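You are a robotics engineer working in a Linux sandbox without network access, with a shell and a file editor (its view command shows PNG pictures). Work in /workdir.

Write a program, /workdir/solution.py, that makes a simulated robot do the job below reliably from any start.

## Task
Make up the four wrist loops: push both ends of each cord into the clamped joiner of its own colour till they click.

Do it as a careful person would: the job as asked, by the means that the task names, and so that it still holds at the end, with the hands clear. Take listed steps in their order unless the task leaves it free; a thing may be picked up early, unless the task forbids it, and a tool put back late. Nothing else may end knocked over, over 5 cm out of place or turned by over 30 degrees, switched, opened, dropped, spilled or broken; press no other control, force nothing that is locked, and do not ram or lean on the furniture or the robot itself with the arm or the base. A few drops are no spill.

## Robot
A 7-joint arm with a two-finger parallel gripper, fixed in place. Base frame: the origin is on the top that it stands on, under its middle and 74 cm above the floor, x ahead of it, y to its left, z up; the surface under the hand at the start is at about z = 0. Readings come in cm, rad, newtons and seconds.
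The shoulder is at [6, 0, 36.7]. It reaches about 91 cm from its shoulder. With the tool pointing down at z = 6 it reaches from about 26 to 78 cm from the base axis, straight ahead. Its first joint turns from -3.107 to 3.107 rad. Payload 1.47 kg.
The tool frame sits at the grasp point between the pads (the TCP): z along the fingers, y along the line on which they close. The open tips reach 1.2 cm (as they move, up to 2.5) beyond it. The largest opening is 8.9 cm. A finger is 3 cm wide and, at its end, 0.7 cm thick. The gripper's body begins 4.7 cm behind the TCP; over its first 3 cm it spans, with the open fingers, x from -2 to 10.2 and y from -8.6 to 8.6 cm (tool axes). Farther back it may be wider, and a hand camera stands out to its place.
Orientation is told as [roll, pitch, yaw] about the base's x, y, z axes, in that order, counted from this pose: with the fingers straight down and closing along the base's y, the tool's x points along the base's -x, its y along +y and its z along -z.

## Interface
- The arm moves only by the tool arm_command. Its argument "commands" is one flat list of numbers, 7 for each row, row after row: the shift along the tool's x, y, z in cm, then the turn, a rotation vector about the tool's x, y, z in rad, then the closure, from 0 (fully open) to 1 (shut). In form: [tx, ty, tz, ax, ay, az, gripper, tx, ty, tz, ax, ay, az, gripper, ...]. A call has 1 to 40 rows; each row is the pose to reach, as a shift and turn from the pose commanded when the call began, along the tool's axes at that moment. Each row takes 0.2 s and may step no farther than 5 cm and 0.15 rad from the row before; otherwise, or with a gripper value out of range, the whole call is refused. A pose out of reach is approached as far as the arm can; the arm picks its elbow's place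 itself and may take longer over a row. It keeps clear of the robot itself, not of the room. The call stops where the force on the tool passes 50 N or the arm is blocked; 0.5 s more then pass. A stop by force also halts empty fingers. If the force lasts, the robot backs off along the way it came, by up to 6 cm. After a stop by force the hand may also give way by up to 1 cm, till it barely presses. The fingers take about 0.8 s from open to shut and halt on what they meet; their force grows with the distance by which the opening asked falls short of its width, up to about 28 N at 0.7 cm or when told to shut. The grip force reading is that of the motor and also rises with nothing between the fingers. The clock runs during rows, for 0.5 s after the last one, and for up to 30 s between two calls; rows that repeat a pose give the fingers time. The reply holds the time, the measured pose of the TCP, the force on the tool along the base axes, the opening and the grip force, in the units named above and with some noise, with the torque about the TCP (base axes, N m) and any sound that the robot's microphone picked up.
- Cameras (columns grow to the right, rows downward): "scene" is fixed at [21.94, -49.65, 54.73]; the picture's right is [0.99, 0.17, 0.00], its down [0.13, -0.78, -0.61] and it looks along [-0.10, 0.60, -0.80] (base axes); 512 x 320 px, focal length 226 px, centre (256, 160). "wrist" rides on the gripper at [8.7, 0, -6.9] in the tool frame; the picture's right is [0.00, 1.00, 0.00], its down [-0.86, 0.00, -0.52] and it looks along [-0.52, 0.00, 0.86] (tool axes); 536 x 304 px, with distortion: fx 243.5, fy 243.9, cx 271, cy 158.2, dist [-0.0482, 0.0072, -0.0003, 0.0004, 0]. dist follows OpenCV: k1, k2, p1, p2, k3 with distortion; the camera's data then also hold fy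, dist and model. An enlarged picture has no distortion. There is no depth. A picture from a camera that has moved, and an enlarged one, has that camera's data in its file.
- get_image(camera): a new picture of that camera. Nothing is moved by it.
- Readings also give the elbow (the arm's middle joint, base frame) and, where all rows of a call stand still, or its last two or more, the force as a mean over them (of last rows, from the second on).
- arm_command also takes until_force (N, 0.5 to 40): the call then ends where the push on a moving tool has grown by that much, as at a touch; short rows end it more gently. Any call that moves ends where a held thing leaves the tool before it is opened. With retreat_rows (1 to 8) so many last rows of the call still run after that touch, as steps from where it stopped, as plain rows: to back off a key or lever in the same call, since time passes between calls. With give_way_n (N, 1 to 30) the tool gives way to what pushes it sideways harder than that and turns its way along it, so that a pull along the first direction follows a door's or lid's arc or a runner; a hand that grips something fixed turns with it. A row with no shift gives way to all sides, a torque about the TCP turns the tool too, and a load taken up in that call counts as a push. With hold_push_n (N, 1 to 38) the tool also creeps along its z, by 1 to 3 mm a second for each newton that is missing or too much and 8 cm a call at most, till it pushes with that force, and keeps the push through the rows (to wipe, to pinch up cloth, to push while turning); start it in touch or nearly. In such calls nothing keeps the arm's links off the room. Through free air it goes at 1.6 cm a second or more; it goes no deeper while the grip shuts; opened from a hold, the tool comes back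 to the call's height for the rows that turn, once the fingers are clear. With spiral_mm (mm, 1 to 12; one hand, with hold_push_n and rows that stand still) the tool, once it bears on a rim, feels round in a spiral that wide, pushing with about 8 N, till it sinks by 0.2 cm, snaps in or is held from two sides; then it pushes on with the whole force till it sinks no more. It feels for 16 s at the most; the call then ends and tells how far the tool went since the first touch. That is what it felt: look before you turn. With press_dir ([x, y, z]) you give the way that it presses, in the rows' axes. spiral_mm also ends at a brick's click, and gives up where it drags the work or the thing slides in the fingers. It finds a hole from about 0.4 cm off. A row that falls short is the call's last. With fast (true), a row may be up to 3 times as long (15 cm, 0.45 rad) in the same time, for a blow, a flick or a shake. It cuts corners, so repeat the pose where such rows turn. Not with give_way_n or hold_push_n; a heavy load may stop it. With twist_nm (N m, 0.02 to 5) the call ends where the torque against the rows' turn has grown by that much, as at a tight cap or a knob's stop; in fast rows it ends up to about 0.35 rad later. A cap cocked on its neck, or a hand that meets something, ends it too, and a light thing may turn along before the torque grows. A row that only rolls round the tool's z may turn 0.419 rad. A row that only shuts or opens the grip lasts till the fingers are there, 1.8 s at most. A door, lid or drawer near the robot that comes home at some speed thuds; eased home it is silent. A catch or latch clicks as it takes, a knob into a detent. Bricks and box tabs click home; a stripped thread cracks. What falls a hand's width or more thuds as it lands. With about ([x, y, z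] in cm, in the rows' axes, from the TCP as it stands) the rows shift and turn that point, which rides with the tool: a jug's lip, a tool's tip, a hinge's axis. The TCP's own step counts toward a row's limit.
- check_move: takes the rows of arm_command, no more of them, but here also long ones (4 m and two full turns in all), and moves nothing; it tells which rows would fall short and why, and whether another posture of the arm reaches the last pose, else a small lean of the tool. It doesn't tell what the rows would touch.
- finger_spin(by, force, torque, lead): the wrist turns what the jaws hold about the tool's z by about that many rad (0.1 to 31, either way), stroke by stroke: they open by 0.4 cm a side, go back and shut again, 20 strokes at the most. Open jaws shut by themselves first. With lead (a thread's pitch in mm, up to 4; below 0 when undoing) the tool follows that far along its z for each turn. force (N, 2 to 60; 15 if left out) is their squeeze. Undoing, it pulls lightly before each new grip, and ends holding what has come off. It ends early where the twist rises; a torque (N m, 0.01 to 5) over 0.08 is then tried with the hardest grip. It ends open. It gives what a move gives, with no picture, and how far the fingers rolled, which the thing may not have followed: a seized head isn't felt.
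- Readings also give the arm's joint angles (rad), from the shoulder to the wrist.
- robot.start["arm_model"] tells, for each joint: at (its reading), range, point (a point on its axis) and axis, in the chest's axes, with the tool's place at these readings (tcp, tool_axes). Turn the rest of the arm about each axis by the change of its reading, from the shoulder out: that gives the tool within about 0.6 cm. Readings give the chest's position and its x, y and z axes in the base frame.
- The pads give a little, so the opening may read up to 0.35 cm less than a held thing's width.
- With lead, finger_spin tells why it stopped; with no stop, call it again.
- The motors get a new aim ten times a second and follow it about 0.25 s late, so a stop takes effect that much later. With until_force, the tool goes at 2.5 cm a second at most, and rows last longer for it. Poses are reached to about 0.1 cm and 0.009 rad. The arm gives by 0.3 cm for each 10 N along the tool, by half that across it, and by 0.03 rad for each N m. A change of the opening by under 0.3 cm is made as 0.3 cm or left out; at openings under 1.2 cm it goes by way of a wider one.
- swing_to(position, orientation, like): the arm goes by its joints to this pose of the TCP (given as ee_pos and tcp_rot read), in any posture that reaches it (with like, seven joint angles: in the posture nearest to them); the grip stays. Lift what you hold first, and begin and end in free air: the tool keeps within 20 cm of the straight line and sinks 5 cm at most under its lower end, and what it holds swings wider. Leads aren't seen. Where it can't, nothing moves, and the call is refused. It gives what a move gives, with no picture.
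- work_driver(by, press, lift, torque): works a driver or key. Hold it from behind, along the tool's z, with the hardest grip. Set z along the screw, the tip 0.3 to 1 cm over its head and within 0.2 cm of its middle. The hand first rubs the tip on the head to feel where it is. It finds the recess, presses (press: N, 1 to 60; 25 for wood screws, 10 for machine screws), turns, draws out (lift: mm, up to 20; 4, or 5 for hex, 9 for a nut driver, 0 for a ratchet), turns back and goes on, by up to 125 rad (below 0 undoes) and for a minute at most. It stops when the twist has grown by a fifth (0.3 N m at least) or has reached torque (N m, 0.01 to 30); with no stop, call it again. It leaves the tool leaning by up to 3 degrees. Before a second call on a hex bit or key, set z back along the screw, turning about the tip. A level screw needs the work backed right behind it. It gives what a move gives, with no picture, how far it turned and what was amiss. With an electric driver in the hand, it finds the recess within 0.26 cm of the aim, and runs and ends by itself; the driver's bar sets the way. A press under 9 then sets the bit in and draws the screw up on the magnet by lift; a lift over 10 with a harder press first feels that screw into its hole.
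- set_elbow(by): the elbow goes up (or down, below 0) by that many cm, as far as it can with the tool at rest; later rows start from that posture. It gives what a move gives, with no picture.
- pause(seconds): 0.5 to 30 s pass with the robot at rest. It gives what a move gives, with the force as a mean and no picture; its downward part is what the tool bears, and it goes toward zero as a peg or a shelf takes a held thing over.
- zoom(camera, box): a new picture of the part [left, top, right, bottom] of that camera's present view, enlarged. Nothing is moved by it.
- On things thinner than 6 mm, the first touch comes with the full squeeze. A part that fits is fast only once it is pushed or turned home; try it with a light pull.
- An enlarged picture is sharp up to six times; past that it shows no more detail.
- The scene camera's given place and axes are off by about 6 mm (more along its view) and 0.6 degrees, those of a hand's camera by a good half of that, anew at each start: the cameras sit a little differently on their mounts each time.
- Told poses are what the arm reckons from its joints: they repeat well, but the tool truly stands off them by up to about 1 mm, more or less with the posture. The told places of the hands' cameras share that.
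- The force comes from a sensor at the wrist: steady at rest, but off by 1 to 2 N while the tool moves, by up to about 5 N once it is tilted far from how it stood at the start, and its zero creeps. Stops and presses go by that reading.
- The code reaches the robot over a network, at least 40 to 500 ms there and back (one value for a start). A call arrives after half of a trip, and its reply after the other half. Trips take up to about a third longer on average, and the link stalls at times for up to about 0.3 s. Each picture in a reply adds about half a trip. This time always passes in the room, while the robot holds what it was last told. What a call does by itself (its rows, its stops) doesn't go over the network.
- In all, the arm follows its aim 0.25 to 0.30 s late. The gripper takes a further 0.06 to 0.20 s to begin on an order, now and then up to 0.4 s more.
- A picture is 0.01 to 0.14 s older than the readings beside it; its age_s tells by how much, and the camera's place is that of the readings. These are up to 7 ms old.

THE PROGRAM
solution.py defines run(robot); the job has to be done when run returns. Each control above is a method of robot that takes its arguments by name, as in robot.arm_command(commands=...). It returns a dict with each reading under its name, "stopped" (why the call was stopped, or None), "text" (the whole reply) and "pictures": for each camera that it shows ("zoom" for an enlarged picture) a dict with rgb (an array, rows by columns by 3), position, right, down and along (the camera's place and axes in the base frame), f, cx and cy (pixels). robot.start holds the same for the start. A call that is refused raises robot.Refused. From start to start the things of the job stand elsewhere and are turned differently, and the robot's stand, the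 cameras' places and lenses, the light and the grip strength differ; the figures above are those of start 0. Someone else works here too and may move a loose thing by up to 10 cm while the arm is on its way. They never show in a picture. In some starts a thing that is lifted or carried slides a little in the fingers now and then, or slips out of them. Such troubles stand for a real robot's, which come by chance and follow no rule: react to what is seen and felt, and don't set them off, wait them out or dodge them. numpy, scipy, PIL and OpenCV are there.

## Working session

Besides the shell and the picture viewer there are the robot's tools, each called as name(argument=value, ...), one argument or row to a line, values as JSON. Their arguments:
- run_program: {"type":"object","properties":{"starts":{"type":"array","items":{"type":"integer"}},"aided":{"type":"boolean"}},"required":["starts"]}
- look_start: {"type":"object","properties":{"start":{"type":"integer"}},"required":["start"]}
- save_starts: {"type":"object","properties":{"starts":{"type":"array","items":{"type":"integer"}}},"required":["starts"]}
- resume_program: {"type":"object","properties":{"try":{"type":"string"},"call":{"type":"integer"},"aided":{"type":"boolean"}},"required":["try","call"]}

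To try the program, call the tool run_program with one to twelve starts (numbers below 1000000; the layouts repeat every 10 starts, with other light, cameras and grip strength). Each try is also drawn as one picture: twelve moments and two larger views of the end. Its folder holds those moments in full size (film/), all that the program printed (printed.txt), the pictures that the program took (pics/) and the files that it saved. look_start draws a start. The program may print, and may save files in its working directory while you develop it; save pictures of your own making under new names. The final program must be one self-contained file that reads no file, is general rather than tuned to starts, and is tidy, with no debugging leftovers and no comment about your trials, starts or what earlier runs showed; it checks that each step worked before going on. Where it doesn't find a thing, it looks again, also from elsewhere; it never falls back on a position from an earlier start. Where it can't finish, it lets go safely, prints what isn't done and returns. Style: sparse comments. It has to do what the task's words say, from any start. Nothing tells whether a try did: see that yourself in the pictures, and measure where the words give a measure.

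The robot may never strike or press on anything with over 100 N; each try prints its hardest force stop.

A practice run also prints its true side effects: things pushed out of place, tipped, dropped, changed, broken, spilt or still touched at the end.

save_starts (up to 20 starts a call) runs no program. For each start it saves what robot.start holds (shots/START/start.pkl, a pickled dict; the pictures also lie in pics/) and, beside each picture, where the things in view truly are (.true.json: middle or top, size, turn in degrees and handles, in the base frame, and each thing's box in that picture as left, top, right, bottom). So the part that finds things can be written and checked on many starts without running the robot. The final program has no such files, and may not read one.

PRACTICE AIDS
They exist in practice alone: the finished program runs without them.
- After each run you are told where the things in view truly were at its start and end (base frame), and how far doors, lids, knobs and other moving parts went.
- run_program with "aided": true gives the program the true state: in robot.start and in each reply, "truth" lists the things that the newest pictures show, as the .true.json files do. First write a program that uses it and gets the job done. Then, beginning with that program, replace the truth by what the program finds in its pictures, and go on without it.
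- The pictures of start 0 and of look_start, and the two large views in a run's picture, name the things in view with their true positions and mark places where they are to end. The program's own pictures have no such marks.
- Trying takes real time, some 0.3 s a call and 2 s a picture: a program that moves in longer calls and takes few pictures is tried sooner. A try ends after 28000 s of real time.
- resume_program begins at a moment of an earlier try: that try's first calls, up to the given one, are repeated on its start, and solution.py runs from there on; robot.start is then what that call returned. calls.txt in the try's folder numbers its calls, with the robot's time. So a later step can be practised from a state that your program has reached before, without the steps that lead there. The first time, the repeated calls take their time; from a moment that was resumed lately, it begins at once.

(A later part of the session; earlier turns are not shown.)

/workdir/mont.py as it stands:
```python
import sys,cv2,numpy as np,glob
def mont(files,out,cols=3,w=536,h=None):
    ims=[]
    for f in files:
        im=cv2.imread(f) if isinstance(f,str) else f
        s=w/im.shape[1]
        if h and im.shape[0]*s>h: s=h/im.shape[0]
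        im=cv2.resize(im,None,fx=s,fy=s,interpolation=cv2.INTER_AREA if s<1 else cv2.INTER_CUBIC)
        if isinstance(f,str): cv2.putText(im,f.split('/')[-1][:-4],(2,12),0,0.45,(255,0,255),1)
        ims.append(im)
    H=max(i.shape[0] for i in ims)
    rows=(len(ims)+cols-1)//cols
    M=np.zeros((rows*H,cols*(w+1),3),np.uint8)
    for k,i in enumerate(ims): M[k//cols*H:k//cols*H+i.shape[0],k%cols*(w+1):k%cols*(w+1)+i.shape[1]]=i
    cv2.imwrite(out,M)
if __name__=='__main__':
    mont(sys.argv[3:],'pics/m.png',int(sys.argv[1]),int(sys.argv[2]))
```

```bash
cd /workdir && awk '$1>=528 && $1<=566' runs/023_start42/trace.txt | cut -c1-230; echo; awk '$1>=212 && $1<=252' runs/023_start47/trace.txt | cut -c1-230; grep -n "check_grip\|line_up\|grip_plug" runs/023_start42/log.txt | head -40
```

```text
528 825.3 straight<settle<shut_round [59.41, -8.43, 3.76] [0.0, -0.002, 1.105] F [-0.2, -0.2, 0.4] w 1.61 0.1 q [-0.2, 0.73, 0.04, 1.92, -0.05, 0.49, 1.91] e [29.0, -4.0, 55.0]  
529 828.6 straight<shut_round<grip_plug [59.45, -8.42, 2.48] [0.0, -0.002, 1.105] F [-0.4, 0.0, 0.7] w 1.63 0.1 q [-0.19, 0.77, 0.03, 1.91, -0.05, 0.47, 1.91] e [30.0, -4.0, 54.0]  stopped in row 13: the force on the tool changed 
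530 829.7 straight<shut_round<grip_plug [59.35, -8.44, 2.66] [0.004, 0.005, 1.104] F [0.1, 0.3, 0.5] w 1.61 0.0 q [-0.18, 0.76, 0.03, 1.91, -0.05, 0.48, 1.92] e [30.0, -4.0, 54.0]  
531 831.1 open_to<shut_round<grip_plug [59.36, -8.43, 2.65] [0.004, 0.005, 1.104] F [0.14, 0.11, 0.42] w 1.01 28.1 q [-0.18, 0.76, 0.03, 1.91, -0.05, 0.48, 1.92] e [30.0, -4.0, 54.0]  
532 834.5 rise<carry<_carry [59.33, -8.43, 9.54] [0.004, 0.005, 1.104] F [0.2, -0.3, 0.2] w 1.01 27.2 q [-0.18, 0.59, 0.02, 1.95, -0.03, 0.61, 1.91] e [26.0, -4.0, 58.0]  
533 838.6 glide<carry<_carry [51.35, -10.73, 9.49] [0.001, 0.002, 1.527] F [0.4, 0.2, 0.2] w 1.01 28.1 q [-0.34, 0.42, 0.1, 2.26, -0.09, 0.47, 1.45] e [22.0, -5.0, 61.0]  
534 841.9 glide<carry<_carry [49.25, -10.12, 5.05] [0.002, 0.002, 1.637] F [0.0, 0.3, 0.0] w 1.01 26.9 q [-0.36, 0.51, 0.1, 2.32, -0.17, 0.33, 1.4] e [24.0, -6.0, 60.0]  
535 zoom close_up<check_grip<g 3.65 times; it has an f, cx and cy of its own 
536 844.6 straight<line_up<g [49.11, -6.56, 5.19] [0.002, 0.002, 1.637] F [0.2, -0.1, 0.7] w 1.01 27.5 q [-0.27, 0.49, 0.1, 2.35, -0.16, 0.31, 1.48] e [24.0, -4.0, 60.0]  
537 zoom close_up<line_up<g 5.87 times; it has an f, cx and cy of its own 
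538 846.5 straight<line_up<g [49.0, -5.29, 5.16] [0.002, 0.002, 1.637] F [0.0, 0.1, 0.2] w 1.01 27.6 q [-0.24, 0.48, 0.1, 2.36, -0.16, 0.31, 1.5] e [24.0, -4.0, 60.0]  
539 847.8 straight<press<_press [49.0, -5.29, 5.15] [0.002, 0.002, 1.637] F [0.0, 0.08, 0.39] w 1.01 27.1 q [-0.24, 0.48, 0.1, 2.36, -0.16, 0.31, 1.5] e [24.0, -4.0, 60.0]  
540 849.1 straight<press<_press [49.02, -5.07, 5.14] [-0.005, -0.004, 1.637] F [0.03, 0.07, 0.51] w 1.01 28.1 q [-0.25, 0.48, 0.11, 2.36, -0.16, 0.3, 1.5] e [24.0, -4.0, 60.0]  
541 850.5 straight<press<_press [49.02, -4.93, 5.16] [0.001, 0.002, 1.637] F [0.04, -0.07, 0.27] w 1.01 28.0 q [-0.24, 0.48, 0.1, 2.36, -0.16, 0.31, 1.51] e [24.0, -4.0, 60.0]  
542 851.9 straight<press<_press [48.99, -4.77, 5.14] [0.001, 0.002, 1.637] F [0.3, -0.1, 0.19] w 1.01 27.6 q [-0.23, 0.48, 0.1, 2.36, -0.16, 0.3, 1.52] e [24.0, -4.0, 60.0]  
543 853.2 straight<press<_press [48.95, -4.67, 5.17] [-0.001, 0.003, 1.636] F [0.29, -2.76, 1.04] w 1.01 27.6 q [-0.22, 0.48, 0.1, 2.36, -0.16, 0.3, 1.52] e [24.0, -4.0, 60.0]  
544 854.5 straight<press<_press [48.96, -4.64, 5.23] [0.0, -0.004, 1.63] F [-0.96, -4.48, 2.23] w 1.01 28.1 q [-0.24, 0.48, 0.1, 2.36, -0.15, 0.3, 1.52] e [24.0, -4.0, 60.0]  
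545 855.8 straight<press<_press [48.95, -4.56, 5.3] [-0.002, 0.002, 1.634] F [0.33, -6.18, 2.3] w 1.01 28.2 q [-0.23, 0.48, 0.1, 2.37, -0.16, 0.3, 1.52] e [24.0, -4.0, 60.0]  
546 857.1 straight<press<_press [48.96, -4.41, 5.35] [-0.002, 0.0, 1.635] F [-0.33, -6.21, 3.29] w 1.01 28.1 q [-0.23, 0.48, 0.1, 2.37, -0.16, 0.3, 1.52] e [24.0, -4.0, 60.0]  
547 858.5 straight<press<_press [48.95, -4.4, 5.36] [-0.002, 0.004, 1.632] F [0.95, -9.52, 1.48] w 1.01 28.2 q [-0.22, 0.47, 0.1, 2.37, -0.16, 0.3, 1.53] e [24.0, -3.0, 60.0]  
548 859.8 straight<press<_press [48.95, -4.4, 5.36] [-0.002, 0.005, 1.63] F [1.05, -11.68, 1.21] w 1.01 27.9 q [-0.22, 0.47, 0.09, 2.37, -0.16, 0.3, 1.53] e [24.0, -3.0, 60.0]  
549 861.2 straight<press<_press [48.95, -4.4, 5.36] [0.0, 0.004, 1.632] F [1.91, -14.31, 0.08] w 1.01 27.6 q [-0.22, 0.48, 0.09, 2.37, -0.16, 0.31, 1.53] e [24.0, -3.0, 60.0]  
550 862.5 straight<press<_press [48.95, -4.4, 5.36] [0.002, 0.005, 1.632] F [1.85, -16.59, -0.02] w 1.01 27.8 q [-0.22, 0.48, 0.09, 2.37, -0.16, 0.31, 1.53] e [24.0, -3.0, 60.0]  
551 863.9 straight<press<_press [48.96, -4.4, 5.36] [0.004, 0.003, 1.632] F [0.72, -19.36, 0.3] w 1.01 27.5 q [-0.22, 0.48, 0.09, 2.36, -0.16, 0.31, 1.53] e [24.0, -3.0, 60.0]  
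552 865.2 straight<press<_press [48.94, -4.4, 5.35] [-0.003, 0.002, 1.63] F [1.74, -22.3, -0.5] w 1.01 27.8 q [-0.22, 0.47, 0.1, 2.37, -0.15, 0.3, 1.52] e [24.0, -3.0, 60.0]  
553 866.5 straight<press<_press [48.95, -4.39, 5.36] [-0.002, 0.005, 1.634] F [1.84, -24.29, -0.6] w 1.01 27.9 q [-0.21, 0.47, 0.09, 2.37, -0.16, 0.3, 1.53] e [24.0, -3.0, 60.0]  
554 867.8 straight<press<_press [48.95, -4.38, 5.36] [-0.002, 0.007, 1.634] F [1.63, -26.26, -0.66] w 1.01 27.9 q [-0.21, 0.47, 0.09, 2.37, -0.16, 0.3, 1.53] e [24.0, -3.0, 60.0]  
555 869.2 straight<press<_press [48.95, -4.3, 5.35] [-0.002, 0.003, 1.633] F [1.84, -28.55, 0.29] w 1.01 28.1 q [-0.21, 0.48, 0.09, 2.37, -0.15, 0.3, 1.52] e [24.0, -3.0, 60.0]  
556 870.5 straight<press<_press [48.96, -4.29, 5.35] [0.002, 0.002, 1.628] F [2.47, -31.29, -1.78] w 1.01 27.7 q [-0.21, 0.48, 0.09, 2.37, -0.15, 0.31, 1.52] e [24.0, -3.0, 60.0]  
557 871.7 straight<press<_press [48.96, -4.29, 5.35] [0.002, 0.001, 1.632] F [0.2, -1.3, 0.3] w 1.01 27.8 q [-0.22, 0.48, 0.09, 2.37, -0.15, 0.31, 1.52] e [24.0, -3.0, 60.0]  
558 873.3 open_to<rear_push<g [48.96, -4.29, 5.35] [0.002, 0.001, 1.632] F [-0.07, -0.3, 0.22] w 1.61 0.0 q [-0.22, 0.48, 0.09, 2.37, -0.15, 0.31, 1.52] e [24.0, -3.0, 60.0]  
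559 874.3 straight<settle<rear_push [49.05, -6.22, 5.11] [0.002, 0.0, 1.632] F [0.3, 0.3, 0.3] w 1.61 0.1 q [-0.26, 0.49, 0.09, 2.35, -0.14, 0.31, 1.47] e [24.0, -4.0, 60.0]  
560 875.2 straight<settle<rear_push [49.03, -6.26, 5.11] [0.002, 0.001, 1.632] F [0.2, -0.1, 0.2] w 1.61 0.0 q [-0.26, 0.49, 0.09, 2.35, -0.14, 0.31, 1.48] e [24.0, -4.0, 60.0]  
561 876.8 open_to<rear_push<g [49.05, -6.35, 5.26] [-0.002, 0.0, 1.637] F [0.17, -1.23, 1.29] w 0.0 22.3 q [-0.26, 0.48, 0.09, 2.35, -0.14, 0.31, 1.46] e [24.0, -4.0, 60.0]  
562 878.0 straight<fit_end<work_on [49.09, -7.77, 5.14] [-0.002, -0.002, 1.635] F [0.2, 0.2, 0.3] w 0.0 21.9 q [-0.29, 0.49, 0.09, 2.34, -0.14, 0.31, 1.43] e [24.0, -5.0, 60.0]  stopped in row 4: the held thing left the tool; the 
563 879.3 open_to<fit_end<work_on [49.09, -7.74, 5.13] [-0.002, -0.002, 1.637] F [-0.06, 0.14, 0.23] w 1.61 0.0 q [-0.29, 0.49, 0.09, 2.34, -0.14, 0.31, 1.43] e [24.0, -5.0, 60.0]  
564 880.8 rise<fit_end<work_on [49.01, -7.77, 9.46] [-0.002, -0.002, 1.637] F [0.0, 0.0, 0.2] w 1.61 0.1 q [-0.31, 0.36, 0.12, 2.37, -0.1, 0.42, 1.4] e [21.0, -4.0, 62.0]  
565 882.9 swing<travel<go [64.88, -8.34, 15.89] [-0.004, 0.447, 1.135] F [-0.3, -0.2, 0.5] w 1.61 0.0 q [0.04, 0.76, -0.06, 1.45, -0.4, 1.16, 2.21] e [30.0, 1.0, 54.0]  
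566 884.1 travel<go<look_at [64.86, -8.3, 15.9] [-0.004, 0.447, 1.136] F [-0.29, -0.3, 0.48] w 1.61 0.1 q [0.04, 0.76, -0.05, 1.46, -0.4, 1.15, 2.21] e [30.0, 1.0, 54.0]  

212 325.1 open_to<shut_round<grip_plug [35.62, -7.67, 2.66] [0.0, -0.003, 1.239] F [-0.01, 0.49, -1.07] w 1.05 26.3 q [-0.27, 0.39, 0.01, 2.77, -0.04, -0.03, 1.67] e [22.0, -4.0, 62.0]  
213 328.8 rise<carry<_carry [35.5, -7.64, 9.5] [0.0, -0.003, 1.239] F [-0.2, 0.5, -1.1] w 1.05 25.8 q [-0.3, 0.07, 0.04, 2.83, 0.0, 0.24, 1.64] e [13.0, -2.0, 66.0]  
214 334.0 glide<carry<_carry [30.48, -10.77, 5.09] [-0.003, -0.002, 1.626] F [-0.1, 0.6, -0.9] w 1.05 25.8 q [-0.42, 0.23, 0.02, 2.92, 0.08, -0.01, 1.04] e [17.0, -5.0, 64.0]  
215 zoom close_up<check_grip<g 3.75 times; it has an f, cx and cy of its own 
216 336.8 straight<line_up<g [30.38, -7.18, 5.06] [-0.003, -0.002, 1.626] F [-0.1, 0.4, -1.1] w 1.05 25.9 q [-0.29, 0.21, 0.04, 2.97, 0.13, -0.04, 1.13] e [17.0, -3.0, 64.0]  
217 zoom close_up<line_up<g 5.86 times; it has an f, cx and cy of its own 
218 338.7 straight<line_up<g [30.35, -5.91, 5.14] [-0.003, -0.002, 1.626] F [0.0, 0.4, -0.9] w 1.05 26.4 q [-0.24, 0.2, 0.04, 2.98, 0.15, -0.04, 1.17] e [17.0, -2.0, 64.0]  
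219 339.6 straight<settle<line_up [30.27, -5.98, 5.14] [0.004, 0.004, 1.627] F [0.0, 0.6, -1.1] w 1.05 26.0 q [-0.2, 0.2, 0.0, 2.98, 0.15, -0.04, 1.17] e [17.0, -2.0, 64.0]  
220 340.6 straight<settle<line_up [30.32, -5.9, 5.13] [-0.004, -0.002, 1.635] F [-0.2, 0.3, -1.1] w 1.05 26.1 q [-0.24, 0.2, 0.04, 2.98, 0.15, -0.04, 1.16] e [17.0, -2.0, 64.0]  
221 341.6 straight<settle<line_up [30.27, -5.98, 5.13] [0.004, 0.003, 1.627] F [0.1, 0.7, -1.2] w 1.05 26.1 q [-0.2, 0.2, 0.0, 2.98, 0.16, -0.04, 1.17] e [17.0, -2.0, 64.0]  
222 342.9 straight<press<_press [30.27, -5.98, 5.12] [0.004, 0.003, 1.627] F [-0.01, 0.67, -1.08] w 1.05 25.5 q [-0.2, 0.2, 0.0, 2.98, 0.16, -0.04, 1.17] e [17.0, -2.0, 64.0]  
223 344.3 straight<press<_press [30.27, -5.8, 5.1] [-0.004, -0.002, 1.625] F [-0.06, 0.64, -1.11] w 1.05 25.6 q [-0.24, 0.2, 0.05, 2.98, 0.15, -0.05, 1.17] e [17.0, -2.0, 64.0]  
224 345.6 straight<press<_press [30.32, -5.61, 5.12] [0.003, 0.004, 1.625] F [-0.06, 0.32, -1.11] w 1.05 25.9 q [-0.18, 0.2, 0.01, 2.98, 0.16, -0.04, 1.18] e [17.0, -2.0, 64.0]  
225 347.0 straight<press<_press [30.28, -5.48, 5.11] [-0.005, 0.0, 1.625] F [0.19, -1.19, -0.69] w 1.05 25.9 q [-0.22, 0.2, 0.05, 2.98, 0.16, -0.05, 1.18] e [17.0, -2.0, 64.0]  
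226 348.4 straight<press<_press [30.29, -5.44, 5.16] [0.005, 0.004, 1.63] F [0.42, -4.88, 0.06] w 1.05 26.5 q [-0.17, 0.2, 0.01, 2.98, 0.17, -0.03, 1.18] e [17.0, -2.0, 64.0]  
227 349.7 straight<press<_press [30.25, -5.35, 5.24] [-0.004, 0.002, 1.625] F [-0.75, -7.99, 1.65] w 1.05 26.1 q [-0.2, 0.2, 0.04, 2.98, 0.17, -0.04, 1.18] e [17.0, -2.0, 64.0]  
228 351.2 straight<press<_press [30.27, -5.18, 5.27] [0.002, -0.002, 1.626] F [-0.86, -9.4, 3.16] w 1.05 26.0 q [-0.2, 0.19, 0.04, 2.98, 0.17, -0.03, 1.18] e [17.0, -2.0, 64.0]  
229 352.5 straight<press<_press [30.27, -5.17, 5.28] [0.0, 0.002, 1.625] F [-1.07, -14.12, 2.31] w 1.05 25.5 q [-0.18, 0.19, 0.02, 2.98, 0.18, -0.04, 1.18] e [17.0, -2.0, 65.0]  
230 353.9 straight<press<_press [30.26, -5.15, 5.29] [0.0, 0.007, 1.622] F [-0.56, -17.6, -0.69] w 1.05 26.0 q [-0.15, 0.19, 0.0, 2.99, 0.18, -0.04, 1.19] e [17.0, -2.0, 65.0]  
231 355.2 straight<press<_press [30.22, -5.04, 5.23] [-0.004, 0.005, 1.627] F [1.11, -19.5, -3.08] w 1.05 25.5 q [-0.17, 0.2, 0.02, 2.99, 0.18, -0.05, 1.19] e [17.0, -2.0, 64.0]  
232 356.6 straight<press<_press [30.21, -5.03, 5.24] [-0.004, 0.007, 1.625] F [0.69, -22.68, -2.32] w 1.0 25.8 q [-0.16, 0.2, 0.01, 2.99, 0.18, -0.05, 1.19] e [17.0, -2.0, 64.0]  
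233 357.9 straight<press<_press [30.21, -4.98, 5.24] [-0.002, 0.003, 1.623] F [1.42, -27.27, -4.83] w 1.0 25.5 q [-0.17, 0.2, 0.03, 2.99, 0.18, -0.04, 1.19] e [17.0, -2.0, 64.0]  
234 359.3 straight<press<_press [30.22, -4.89, 5.23] [-0.002, 0.003, 1.621] F [0.16, -29.94, -1.37] w 1.0 25.5 q [-0.17, 0.2, 0.03, 2.99, 0.18, -0.04, 1.2] e [17.0, -2.0, 64.0]  
235 360.4 straight<press<_press [30.21, -4.89, 5.22] [-0.002, 0.002, 1.625] F [0.3, -0.7, -1.2] w 1.05 26.0 q [-0.18, 0.2, 0.04, 2.99, 0.18, -0.05, 1.19] e [17.0, -2.0, 64.0]  
236 361.6 open_to<rear_push<g [30.21, -4.89, 5.22] [-0.002, 0.002, 1.625] F [-0.01, 0.25, -1.09] w 1.6 0.0 q [-0.18, 0.2, 0.04, 2.99, 0.18, -0.05, 1.19] e [17.0, -2.0, 64.0]  
237 362.6 straight<settle<rear_push [30.33, -6.97, 5.1] [-0.002, 0.002, 1.625] F [-0.2, 0.7, -1.1] w 1.6 0.1 q [-0.26, 0.21, 0.03, 2.97, 0.15, -0.04, 1.13] e [17.0, -3.0, 64.0]  
238 363.9 open_to<rear_push<g [30.33, -6.95, 5.09] [-0.002, 0.002, 1.625] F [-0.27, 0.88, -1.06] w 0.8 26.3 q [-0.26, 0.21, 0.02, 2.97, 0.15, -0.04, 1.13] e [17.0, -3.0, 64.0]  
239 365.3 straight<press<_press [30.33, -6.95, 5.09] [-0.002, 0.002, 1.625] F [-0.51, 1.09, -1.04] w 0.8 25.8 q [-0.26, 0.21, 0.02, 2.97, 0.15, -0.04, 1.13] e [17.0, -3.0, 64.0]  
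240 366.6 straight<press<_press [30.33, -6.95, 5.1] [-0.004, 0.003, 1.623] F [-1.08, -2.95, -0.9] w 0.8 25.5 q [-0.24, 0.21, 0.02, 2.97, 0.16, -0.04, 1.13] e [17.0, -3.0, 64.0]  
241 368.0 straight<press<_press [30.41, -6.96, 5.15] [0.0, 0.005, 1.625] F [-0.99, -7.88, -1.11] w 0.8 25.8 q [-0.23, 0.21, 0.0, 2.97, 0.16, -0.03, 1.13] e [17.0, -3.0, 64.0]  
242 369.5 straight<press<_press [30.41, -6.94, 5.16] [0.0, 0.007, 1.623] F [-1.29, -11.74, -1.09] w 0.8 26.3 q [-0.21, 0.21, -0.01, 2.97, 0.16, -0.03, 1.14] e [17.0, -2.0, 64.0]  
243 370.9 straight<press<_press [30.4, -6.88, 5.2] [-0.002, 0.006, 1.62] F [-0.33, -15.25, -1.1] w 0.8 26.1 q [-0.23, 0.2, 0.01, 2.97, 0.16, -0.04, 1.14] e [17.0, -3.0, 64.0]  
244 372.2 straight<press<_press [30.44, -6.81, 5.21] [-0.003, 0.004, 1.628] F [0.48, -17.83, -0.85] w 0.8 25.8 q [-0.24, 0.2, 0.01, 2.97, 0.16, -0.04, 1.13] e [17.0, -3.0, 64.0]  
245 373.6 straight<press<_press [30.44, -6.79, 5.22] [-0.005, 0.007, 1.627] F [0.91, -21.4, -0.85] w 0.8 25.7 q [-0.22, 0.2, 0.0, 2.97, 0.16, -0.04, 1.14] e [17.0, -2.0, 64.0]  
246 375.0 straight<press<_press [30.44, -6.79, 5.21] [-0.004, 0.002, 1.623] F [0.8, -27.06, -0.54] w 0.8 26.1 q [-0.25, 0.2, 0.02, 2.97, 0.16, -0.04, 1.13] e [17.0, -3.0, 64.0]  
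247 376.3 straight<press<_press [30.42, -6.79, 5.22] [-0.005, 0.005, 1.62] F [2.24, -30.35, -0.82] w 0.8 25.8 q [-0.23, 0.2, 0.02, 2.97, 0.16, -0.04, 1.14] e [17.0, -3.0, 64.0]  
248 377.7 straight<press<_press [30.43, -6.78, 5.22] [-0.002, 0.007, 1.62] F [1.69, -36.86, 0.45] w 0.8 25.7 q [-0.21, 0.2, -0.0, 2.97, 0.16, -0.04, 1.14] e [17.0, -2.0, 64.0]  
249 378.9 straight<press<_press [30.43, -6.79, 5.21] [-0.004, 0.007, 1.624] F [-0.3, 0.4, -1.1] w 0.8 26.1 q [-0.22, 0.2, 0.0, 2.97, 0.17, -0.04, 1.14] e [17.0, -2.0, 64.0]  
250 381.8 straight<fit_end<work_on [30.68, -11.84, 5.22] [-0.004, 0.007, 1.624] F [-0.4, 0.8, -1.2] w 0.28 23.8 q [-0.39, 0.23, -0.02, 2.91, 0.11, -0.0, 1.0] e [17.0, -5.0, 64.0]  
251 383.5 straight<set_down<fit_end [30.7, -11.77, 2.88] [-0.005, 0.007, 1.624] F [-0.1, 0.6, -1.0] w 0.28 23.5 q [-0.43, 0.36, 0.02, 2.88, 0.11, -0.1, 0.99] e [20.0, -6.0, 62.0]  
252 384.9 open_to<set_down<fit_end [30.68, -11.76, 2.89] [-0.004, 0.007, 1.614] F [-0.11, 0.55, -0.9] w 2.2 0.2 q [-0.43, 0.36, 0.02, 2.88, 0.12, -0.1, 1.0] e [20.0, -6.0, 62.0]  
3:[58-68] grip_plug (blue Plug(35.67 -8.54 102)) -> [-1.13  0.    2.19] 
5:[71-72] check_grip ([-1.13  0.    2.19]) -> [-2.88  0.1   2.19] 
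6:[72-75] line_up ([56.35 -1.64  2.96] [-2.88  0.1   2.19]) -> [56.32 -1.64  2.96] 
15:[110-120] grip_plug (blue Plug(42.13 -12.35 155)) -> [-1.06 -0.    2.21] 
17:[123-124] check_grip ([-1.06 -0.    2.21]) -> [-2.81  0.08  2.21] 
18:[124-130] line_up ([53.75 -1.81  2.96] [-2.81  0.08  2.21]) -> [53.73 -1.81  2.96] 
21:[154-161] grip_plug (red Plug(64.78 -7.05 58)) -> [-1.03 -0.    2.22] 
27:[179-189] grip_plug (red Plug(44.59 -20.74 84)) -> [-1.05 -0.    2.2 ] 
29:[192-193] check_grip ([-1.05 -0.    2.2 ]) -> [-2.8   0.09  2.2 ] 
30:[193-198] line_up ([31.   -3.28  2.96] [-2.8   0.09  2.2 ]) -> [30.97 -3.28  2.96] 
35:[219-229] grip_plug (red Plug(47.91 -19.80 0)) -> [-1.08 -0.    2.18] 
40:[252-261] grip_plug (red Plug(43.15 -12.12 33)) -> [-1.18 -0.    2.21] 
42:[264-265] check_grip ([-1.18 -0.    2.21]) -> [-2.93  0.11  2.21] 
43:[265-268] line_up ([33.59 -3.11  2.96] [-2.93  0.11  2.21]) -> [33.57 -3.11  2.96] 
50:[300-310] grip_plug (green Plug(74.84 0.85 94)) -> [-1.08 -0.    2.22] 
52:[315-316] check_grip ([-1.08 -0.    2.22]) -> [-2.83  0.08  2.22] 
53:[316-319] line_up ([46.17 -2.3   2.96] [-2.83  0.08  2.22]) -> [46.17 -2.3   2.96] 
58:[351-358] grip_plug (green Plug(62.16 -21.65 352)) -> [-1.1  -0.    2.21] 
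60:[362-363] check_grip ([-1.1  -0.    2.21]) -> [-2.85  0.09  2.21] 
61:[363-366] line_up ([48.76 -2.13  2.96] [-2.85  0.09  2.21]) -> [48.72 -2.13  2.96] 
69:[400-407] grip_plug (black Plug(38.88 -10.65 65)) -> [-1.08 -0.    2.18] 
71:[409-410] check_grip ([-1.08 -0.    2.18]) -> [-2.83  0.08  2.18] 
72:[410-413] line_up ([41.18 -2.62  2.96] [-2.83  0.08  2.18]) -> [41.16 -2.62  2.96] 
76:[439-446] grip_plug (black Plug(24.52 -16.93 155)) -> [-1.12  0.    2.24] 
78:[449-450] check_grip ([-1.12  0.    2.24]) -> [-2.87  0.08  2.24] 
79:[450-453] line_up ([38.58 -2.79  2.96] [-2.87  0.08  2.24]) -> [38.57 -2.79  2.96] 
90:[523-531] grip_plug (green Plug(59.83 -7.46 53)) -> [-1.14 -0.    2.18] 
92:[534-535] check_grip ([-1.14 -0.    2.18]) -> [-2.89  0.06  2.18] 
93:[535-538] line_up ([48.76 -2.13  2.96] [-2.89  0.06  2.18]) -> [48.73 -2.13  2.96] 
104:[611-621] grip_plug (green Plug(61.98 -9.47 64)) -> [-1.12 -0.    2.22] 
106:[624-625] check_grip ([-1.12 -0.    2.22]) -> [-2.87  0.07  2.22] 
107:[625-631] line_up ([48.76 -2.13  2.96] [-2.87  0.07  2.22]) -> [48.75 -2.13  2.96] 
118:[708-718] grip_plug (green Plug(57.18 -10.03 94)) -> [-1.11  0.    2.22] 
120:[720-721] check_grip ([-1.11  0.    2.22]) -> None 
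161:[847-854] grip_plug (green Plug(61.72 -8.65 109)) -> [-1.07 -0.    2.18] 
163:[856-857] check_grip ([-1.07 -0.    2.18]) -> [-2.82  0.1   2.18] 
164:[857-860] line_up ([48.76 -2.13  2.96] [-2.82  0.1   2.18]) -> [48.73 -2.13  2.96] 
```

```bash
cd /workdir && cat raw.py && awk '$1>=316 && $1<=340' runs/023_start42/trace.txt | cut -c1-130; echo; awk '$1>=450 && $1<=470' runs/023_start42/trace.txt | cut -c1-130
```

```text
# usage: raw.py COLS run:n ...
from dev import *
G=code(); globals().update(G)
ims=[]; DD={}
for a in sys.argv[2:]:
    r,n=a.split(':'); n=int(n); r=sorted(glob.glob('runs/*'+r))[-1][5:] if not r.startswith('0') else r
    if r not in DD: DD={r:load(r,G)}
    D=DD[r]; n=max(k for k in D['views'] if k<=n); v=D['views'][n]
    im=np.ascontiguousarray(np.uint8(v.rgb)[...,::-1]); cv2.putText(im,r[-2:]+':'+str(n)+' '+v.who[1],(2,14),0,.5,(255,255,255),1); ims.append(im)
c=int(sys.argv[1]); mont(ims,'pics/m.png',c,1800//c,1800//c*304//536)
316 zoom close_up<check_grip<g 3.65 times; it has an f, cx and cy of its own 
317 507.7 straight<line_up<g [46.5, -6.65, 5.15] [-0.002, -0.002, 1.637] F [0.0, 0.1, 0.6] w 1.01 28.0 q [-0.13, 0.44, -0.03, 2.44
318 zoom close_up<line_up<g 5.87 times; it has an f, cx and cy of its own 
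319 509.6 straight<line_up<g [46.45, -5.37, 5.14] [-0.002, -0.002, 1.637] F [-0.1, 0.0, 0.4] w 1.01 28.2 q [-0.09, 0.44, -0.03, 2.
320 510.9 straight<press<_press [46.46, -5.38, 5.14] [-0.002, -0.002, 1.637] F [-0.07, 0.07, 0.46] w 1.01 27.6 q [-0.09, 0.44, -0.
321 512.2 straight<press<_press [46.47, -5.2, 5.17] [-0.002, -0.002, 1.637] F [-0.05, 0.07, 0.42] w 1.01 28.3 q [-0.09, 0.44, -0.0
322 513.5 straight<press<_press [46.46, -5.05, 5.16] [0.005, 0.003, 1.637] F [-0.12, 0.22, 0.43] w 1.01 27.9 q [-0.07, 0.44, -0.04
323 514.9 straight<press<_press [46.42, -4.87, 5.14] [-0.002, 0.0, 1.635] F [0.39, -1.67, 0.21] w 1.01 28.3 q [-0.08, 0.44, -0.03,
324 516.2 straight<press<_press [46.42, -4.85, 5.14] [-0.002, 0.0, 1.634] F [-0.18, -3.04, 0.55] w 1.01 28.4 q [-0.08, 0.44, -0.03
325 517.6 straight<press<_press [46.39, -4.71, 5.14] [-0.002, 0.002, 1.632] F [0.2, -4.58, -0.34] w 1.01 27.7 q [-0.07, 0.43, -0.0
326 518.9 straight<press<_press [46.36, -4.52, 5.13] [0.005, 0.003, 1.634] F [0.73, -5.34, -1.62] w 1.01 27.6 q [-0.06, 0.44, -0.0
327 520.3 straight<press<_press [46.36, -4.51, 5.12] [0.005, 0.003, 1.634] F [-0.05, -7.32, 0.42] w 1.01 27.7 q [-0.06, 0.44, -0.0
328 521.6 straight<press<_press [46.36, -4.44, 5.12] [-0.002, 0.007, 1.634] F [-0.29, -8.95, 0.73] w 1.01 28.0 q [-0.05, 0.43, -0.
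329 522.9 straight<press<_press [46.36, -4.39, 5.11] [-0.002, 0.004, 1.632] F [-0.29, -11.19, 0.32] w 1.01 27.9 q [-0.06, 0.43, -0
330 524.3 straight<press<_press [46.34, -4.4, 5.11] [0.002, -0.002, 1.63] F [0.7, -12.41, -0.83] w 1.01 28.1 q [-0.07, 0.43, -0.03
331 525.6 straight<press<_press [46.35, -4.16, 5.11] [-0.002, -0.001, 1.636] F [0.71, -11.96, -0.5] w 1.01 27.7 q [-0.06, 0.43, -0
332 527.0 straight<press<_press [46.32, -3.93, 5.12] [-0.002, -0.001, 1.636] F [0.47, -11.83, -0.21] w 1.01 28.4 q [-0.06, 0.43, -
333 528.1 straight<press<_press [46.32, -3.93, 5.12] [-0.002, 0.0, 1.636] F [0.0, -1.1, 0.6] w 1.01 28.0 q [-0.05, 0.43, -0.03, 2.
334 529.8 open_to<fit_end<work_on [46.33, -3.93, 5.12] [-0.002, 0.0, 1.636] F [-0.11, -0.03, 0.62] w 1.61 0.0 q [-0.05, 0.43, -0.0
335 531.3 rise<fit_end<work_on [46.29, -3.96, 9.48] [-0.002, 0.0, 1.636] F [-0.3, 0.1, 0.5] w 1.61 0.1 q [-0.04, 0.29, -0.06, 2.49
336 533.0 swing<travel<go [60.62, -8.86, 14.54] [0.002, -0.002, 1.386] F [-0.1, -0.1, 0.2] w 1.61 0.0 q [-0.12, 0.52, -0.04, 1.89,
337 535.0 swing<travel<go [74.51, -15.57, 19.57] [-0.002, 0.0, 1.136] F [0.2, 0.0, 0.0] w 1.61 0.1 q [-0.21, 1.02, -0.04, 0.87, 0.
338 536.2 travel<go<look_at [74.51, -15.54, 19.64] [-0.003, 0.0, 1.136] F [0.03, 0.05, 0.47] w 1.61 0.0 q [-0.2, 1.01, -0.04, 0.88
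339 zoom close_up<look_at<find_again 1.17 times; it has an f, cx and cy of its own 
340 538.8 swing<travel<go [64.52, -7.2, 17.55] [0.004, 0.25, 1.697] F [-0.6, -0.2, 0.5] w 1.61 0.1 q [-0.03, 0.55, -0.03, 1.76, -0

450 zoom close_up<check_grip<g 3.65 times; it has an f, cx and cy of its own 
451 719.3 straight<line_up<g [38.94, -7.17, 5.13] [0.002, 0.0, 1.636] F [-0.1, 0.0, 0.4] w 1.03 27.6 q [-0.22, 0.32, 0.0, 2.7, -0.
452 zoom close_up<line_up<g 5.88 times; it has an f, cx and cy of its own 
453 721.2 straight<line_up<g [38.86, -5.93, 5.18] [0.002, 0.0, 1.636] F [-0.2, 0.0, 0.3] w 1.03 27.2 q [-0.18, 0.31, 0.0, 2.71, -0
454 722.5 straight<press<_press [38.87, -5.94, 5.18] [0.002, 0.0, 1.636] F [-0.13, -0.05, 0.35] w 1.03 27.6 q [-0.18, 0.31, 0.0, 2
455 723.9 straight<press<_press [38.83, -5.72, 5.21] [0.002, 0.0, 1.636] F [-0.14, 0.1, 0.31] w 1.03 27.8 q [-0.18, 0.31, 0.0, 2.7
456 725.2 straight<press<_press [38.84, -5.58, 5.19] [0.002, 0.0, 1.636] F [-0.04, -0.15, 0.36] w 1.03 28.4 q [-0.18, 0.31, 0.0, 2
457 726.5 straight<press<_press [38.83, -5.38, 5.19] [-0.004, 0.007, 1.634] F [0.18, -0.33, 0.37] w 1.03 27.8 q [-0.15, 0.31, -0.0
458 727.9 straight<press<_press [38.85, -5.36, 5.18] [0.002, 0.002, 1.632] F [-0.41, -2.7, 0.2] w 1.03 28.3 q [-0.16, 0.31, -0.0, 
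459 729.3 straight<press<_press [38.8, -5.22, 5.15] [0.002, 0.005, 1.632] F [0.11, -4.99, -1.13] w 1.03 28.0 q [-0.15, 0.31, -0.01
460 730.7 straight<press<_press [38.79, -5.02, 5.12] [-0.002, -0.002, 1.637] F [0.58, -4.34, -3.15] w 1.03 27.9 q [-0.17, 0.31, 0.
461 732.0 straight<press<_press [38.78, -4.97, 5.12] [-0.002, -0.002, 1.637] F [-0.52, -7.42, 0.19] w 1.03 28.5 q [-0.16, 0.31, 0.
462 733.3 straight<press<_press [38.77, -4.95, 5.12] [-0.003, 0.0, 1.636] F [0.27, -9.02, -0.2] w 1.03 27.6 q [-0.16, 0.31, 0.0, 2
463 734.6 straight<press<_press [38.75, -4.69, 5.11] [0.002, 0.0, 1.628] F [-0.52, -8.87, -0.04] w 1.03 28.5 q [-0.14, 0.31, 0.0, 
464 736.0 straight<press<_press [38.73, -4.53, 5.11] [-0.005, 0.002, 1.641] F [-0.6, -8.34, 0.24] w 1.03 28.0 q [-0.14, 0.31, 0.0,
465 737.1 straight<press<_press [38.73, -4.52, 5.11] [-0.005, 0.002, 1.641] F [-0.4, -0.3, 0.9] w 1.03 27.8 q [-0.14, 0.31, 0.0, 2
466 738.5 open_to<fit_end<work_on [38.73, -4.52, 5.1] [-0.003, 0.002, 1.641] F [-0.18, 0.0, 0.55] w 1.61 0.0 q [-0.14, 0.31, 0.0, 
467 740.0 rise<fit_end<work_on [38.69, -4.52, 9.5] [-0.005, 0.002, 1.641] F [-0.1, 0.2, 0.4] w 1.61 0.2 q [-0.14, 0.12, 0.0, 2.75,
468 741.7 swing<travel<go [48.8, -10.27, 13.2] [0.0, 0.26, 1.351] F [0.1, -0.3, 0.2] w 1.61 0.1 q [-0.11, 0.28, -0.04, 2.33, -0.45
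469 743.2 swing<travel<go [55.63, -15.75, 15.9] [0.004, 0.45, 1.136] F [-0.7, -0.5, 0.4] w 1.61 0.1 q [-0.1, 0.5, -0.06, 1.9, -0.5
470 744.4 travel<go<look_at [55.61, -15.73, 15.91] [0.002, 0.45, 1.136] F [-0.62, -0.56, 0.55] w 1.61 0.0 q [-0.1, 0.49, -0.06, 1.
```

```bash
cd /workdir && python3 raw.py 3 023_start42:316 023_start42:363 023_start42:535 023_start42:625 023_start42:721 023_start42:857 023_start42:318 023_start42:537 023_start42:627
```

```text
(no output)
```

View /workdir/pics/m.png

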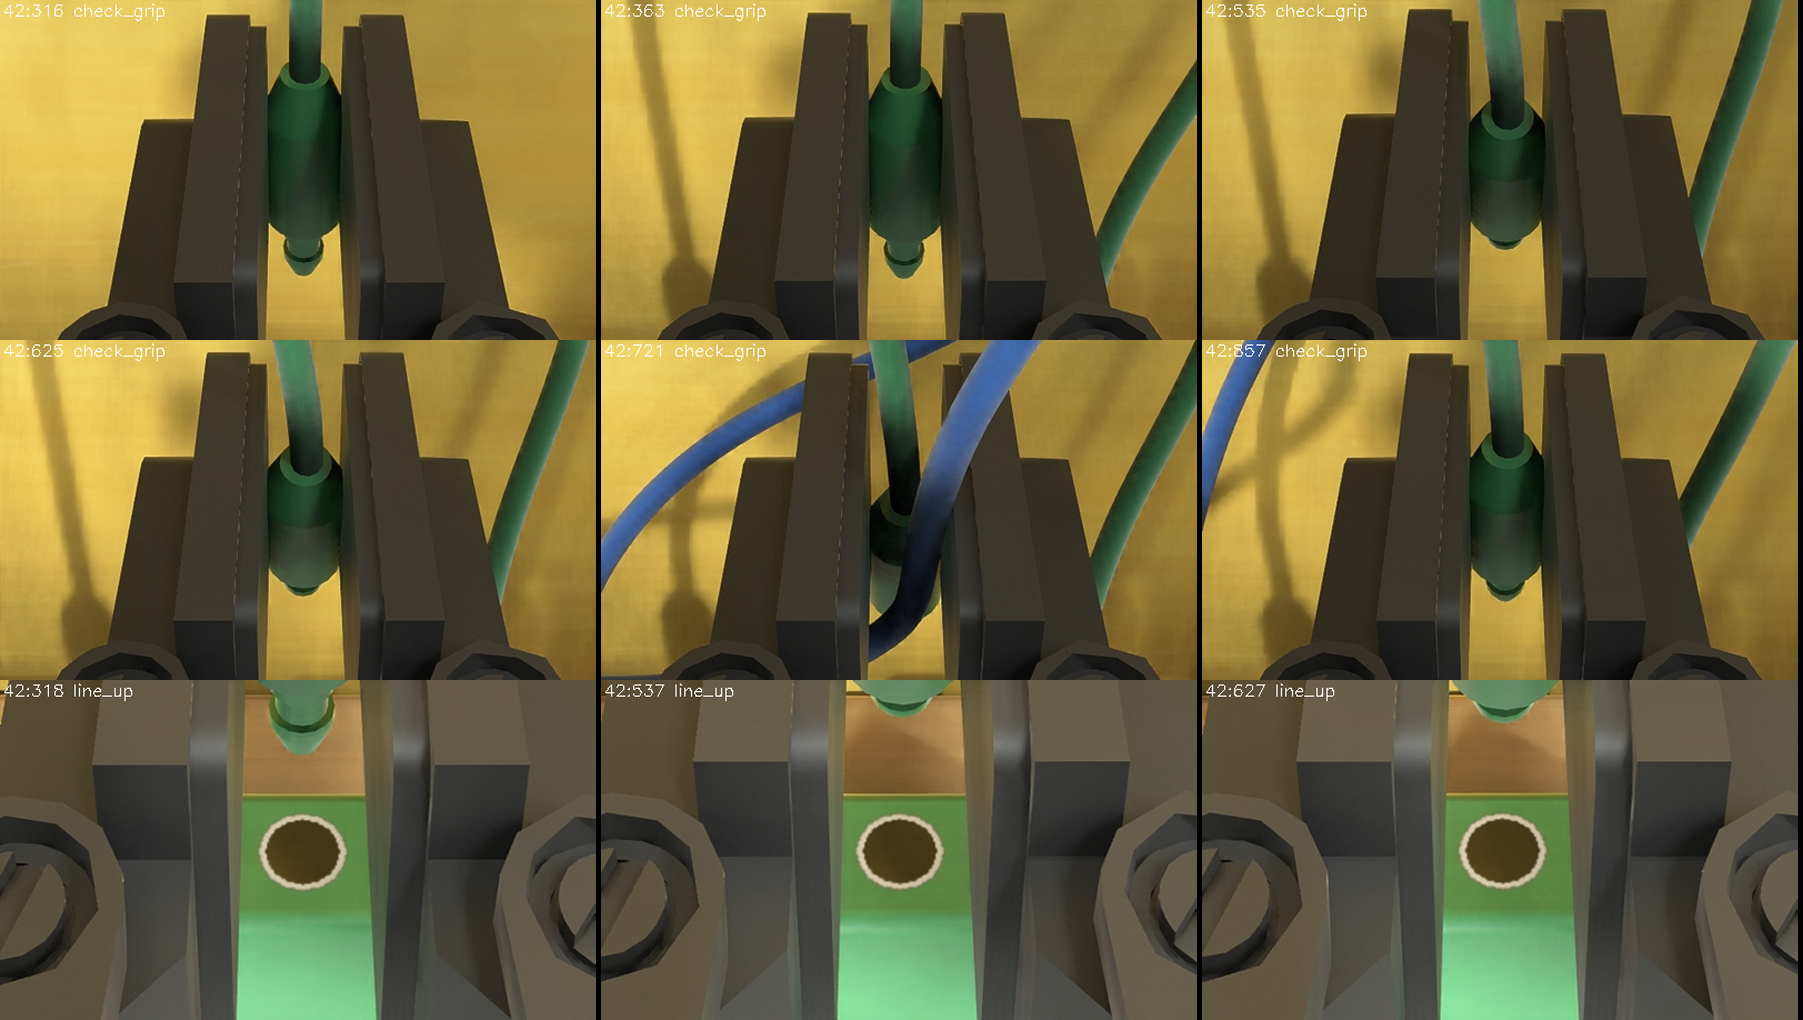

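```bash
cd /workdir && cat dev.py th.py; python3 raw.py 3 023_start42:524 023_start42:612 023_start42:848 023_start47:203 023_start47:215 023_start47:836 023_start40:629 023_start40:640 023_start40:704 023_start42:522 023_start42:610 023_start47:199; sed -n '/grip_plug/p' runs/023_start47/log.txt | cut -c1-90;  sed -n '/grip_plug/p' runs/023_start40/log.txt | cut -c1-90
```

```text
import pickle,sys,glob,time,cv2,numpy as np
from mont import mont
np.set_printoptions(precision=2,suppress=True,linewidth=170)
def code(*parts):
    G={}
    src=''.join(open(f).read() for f in sorted(glob.glob('parts/[a-e]_*.py')))
    src=src.replace("        self.colour = colour_index(weighted_blur(shade, crest, 0.2 / step), ground)","        self.crest = weighted_blur(shade, crest, 0.2 / step); self.colour = colour_index(self.crest, ground); self.patch = patch; self.shade = shade").replace("            ends = self.at(own","            plug.info = (score.max(), misfit); ends = self.at(own")
    open('/tmp/all.py','w').write(src)
    exec(compile(src,'/tmp/all.py','exec'),G); return G
BGR=[(0,0,255),(0,0,0),(0,200,0),(255,80,0)]
def draw(S,cords,plugs,truth=None):
    im=np.ascontiguousarray(np.uint8(np.clip(S.patch*np.where(S.table,1,np.where(S.seen,.55,.2))[...,None],0,255))[...,::-1])
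    P=lambda p:tuple(int(round(x)) for x in S.grid.pixels(p))
    for c in cords: cv2.circle(im,P(c[:2]),1,[(160,160,255),(255,255,255),(120,255,120),(255,255,0)][int(c[3])],-1)
    for k,p in plugs:
        cv2.arrowedLine(im,P(p.place(-1.75,0.)),P(p.place(1.75,0.)),(255,0,255),1,tipLength=.25); cv2.circle(im,P(p.middle),22,BGR[k],1)
    r,c=np.nonzero(S.seen)
    if len(r): im=im[r.min():r.max()+1,c.min():c.max()+1]
    return np.ascontiguousarray(im[::-1])
def load(run,G):
    D=pickle.load(open(f'runs/{run}/dbg.pkl','rb'))
    D['rail']=G['Rail'](*D['rail']); V={}
    for n,who,p,T in D['pics']:
        p['rgb']=cv2.imdecode(p['rgb'],1); V[n]=G['View'](p,D['mount']); V[n].who=who; V[n].truth=T
    D['views']=V
    for n,a,h,shape in D['sights']:
        V[n].hidden=np.unpackbits(h)[:shape[0]*shape[1]].reshape(shape); V[n].args=a
    return D
def scat(x,y,cols,title='',S=560,lim=None):
    im=np.full((S,S,3),255,np.uint8); x0,x1,y0,y1=lim or (*np.percentile(x,[.1,99.9]),*np.percentile(y,[.1,99.9]))
    X=lambda v:int((v-x0)/(x1-x0)*(S-1)); Y=lambda v:int((y1-v)/(y1-y0)*(S-1))
    for lo,hi,f,ax in ((x0,x1,X,0),(y0,y1,Y,1)):
        st=10**np.floor(np.log10((hi-lo)/2)); st*=[1,2,5][int(np.searchsorted([10,20],(hi-lo)/st))] if (hi-lo)/st>=5 else .5
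        for t in np.arange(np.ceil(lo/st)*st,hi,st):
            p=f(t); cv2.line(im,*(((p,0),(p,S)) if ax==0 else ((0,p),(S,p))),(220,220,220)); cv2.putText(im,'%.3g'%round(t,6),(p,S-4) if ax==0 else (2,p),0,.4,(90,90,90))
    for a,b,c in zip(x,y,cols): cv2.circle(im,(X(a),Y(b)),1,c,-1)
    cv2.putText(im,title,(50,14),0,.5,(0,0,0)); return im
from dev import *
G=code(); globals().update(G)
ims=[]; DD={}
for a in sys.argv[2:]:
    r,n=a.split(':'); n=int(n); r=glob.glob('runs/*'+r)[-1][5:] if not r.startswith('0') else r
    if r not in DD: DD={r:load(r,G)}
    D=DD[r]; n=min((k for k,*_ in D['sights']),key=lambda k:abs(k-n))
    v=D['views'][n]; S=Sight(v,D['rail'],*v.args); C=S.cords(); PL=[(k,p) for k,c in enumerate(COLOURS) for p in S.plugs(c)]
    print(r,n,v.who[1],[(COLOURS[k],*np.round(p.middle[:2],2).tolist(),round(np.degrees(p.yaw)),np.round(p.info,3).tolist()) for k,p in PL])
    im=draw(S,[],PL); cv2.putText(im,r[-2:]+':'+str(n),(2,14),0,.5,(255,255,255),1); ims.append(im)
    S.patch=255-S.thing[...,None]*(255-np.array(BGR)[:,::-1][S.colour]); ims.append(draw(S,[],[]))
c=int(sys.argv[1]); mont(ims,'pics/m.png',c,1800//c,1800//c)
[51-58] grip_plug (red Plug(58.76 -22.03 119)) -> [-1.13  0.    2.22] 
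[95-105] grip_plug (red Plug(46.86 -16.16 17)) -> [-1.1  -0.    2.14] 
[174-184] grip_plug (red Plug(37.10 -6.39 73)) -> [-1.16 -0.    2.21] 
[202-212] grip_plug (red Plug(35.95 -6.69 72)) -> [-1.12 -0.    2.15] 
[310-320] grip_plug (blue Plug(29.39 -12.34 57)) -> [-1.09 -0.    2.18] 
[339-349] grip_plug (blue Plug(49.55 -17.61 94)) -> [-1.06 -0.    2.2 ] 
[409-419] grip_plug (blue Plug(49.86 -7.61 118)) -> [-1.13  0.    2.21] 
[500-510] grip_plug (black Plug(37.60 -9.49 34)) -> [-1.07  0.    2.25] 
[558-567] grip_plug (black Plug(44.52 -12.41 67)) -> [-1.15 -0.    2.2 ] 
[599-606] grip_plug (green Plug(73.91 -3.34 105)) -> [-1.08 -0.    2.2 ] 
[623-632] grip_plug (green Plug(61.37 -21.64 15)) -> [-1.14 -0.    2.21] 
[672-674] grip_plug (green Plug(42.28 -5.75 109)) -> None 
[682-684] grip_plug (green Plug(42.25 -5.61 111)) -> None 
[720-730] grip_plug (green Plug(70.81 -22.66 30)) -> [-1.09 -0.    2.17] 
[819-829] grip_plug (red Plug(26.14 -19.65 162)) -> [-1.09  0.    2.2 ] 
[883-893] grip_plug (red Plug(29.99 -8.57 89)) -> [-1.09  0.    2.16] 
[53-63] grip_plug (red Plug(49.71 -14.99 108)) -> [-1.07 -0.    2.21] 
[98-108] grip_plug (red Plug(45.69 -13.89 25)) -> [-1.14 -0.    2.22] 
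[142-152] grip_plug (blue Plug(21.42 -4.94 90)) -> [-1.14 -0.    2.25] 
[176-183] grip_plug (blue Plug(39.56 -20.22 73)) -> [-1.08  0.    2.23] 
[217-227] grip_plug (blue Plug(43.30 -10.59 142)) -> [-1.16  0.    2.21] 
[243-253] grip_plug (blue Plug(46.45 -7.27 129)) -> [-1.06 -0.    2.23] 
[318-328] grip_plug (blue Plug(44.92 -8.03 130)) -> [-1.14 -0.    2.22] 
[366-376] grip_plug (black Plug(13.75 -20.51 79)) -> [-1.  -0.   2.2] 
[399-407] grip_plug (black Plug(26.53 -24.50 194)) -> [-1.07  0.    2.21] 
[441-451] grip_plug (green Plug(76.25 -4.92 91)) -> [-1.13 -0.    2.2 ] 
[485-494] grip_plug (green Plug(60.67 -22.08 349)) -> [-1.08 -0.    2.21] 
[626-633] grip_plug (black Plug(45.07 -19.86 16)) -> [-1.09 -0.    2.24] 
[688-698] grip_plug (black Plug(40.59 -8.10 101)) -> [-1.08 -0.    2.22] 
[777-787] grip_plug (black Plug(39.36 -19.13 130)) -> [-1.14  0.    2.23] 
```

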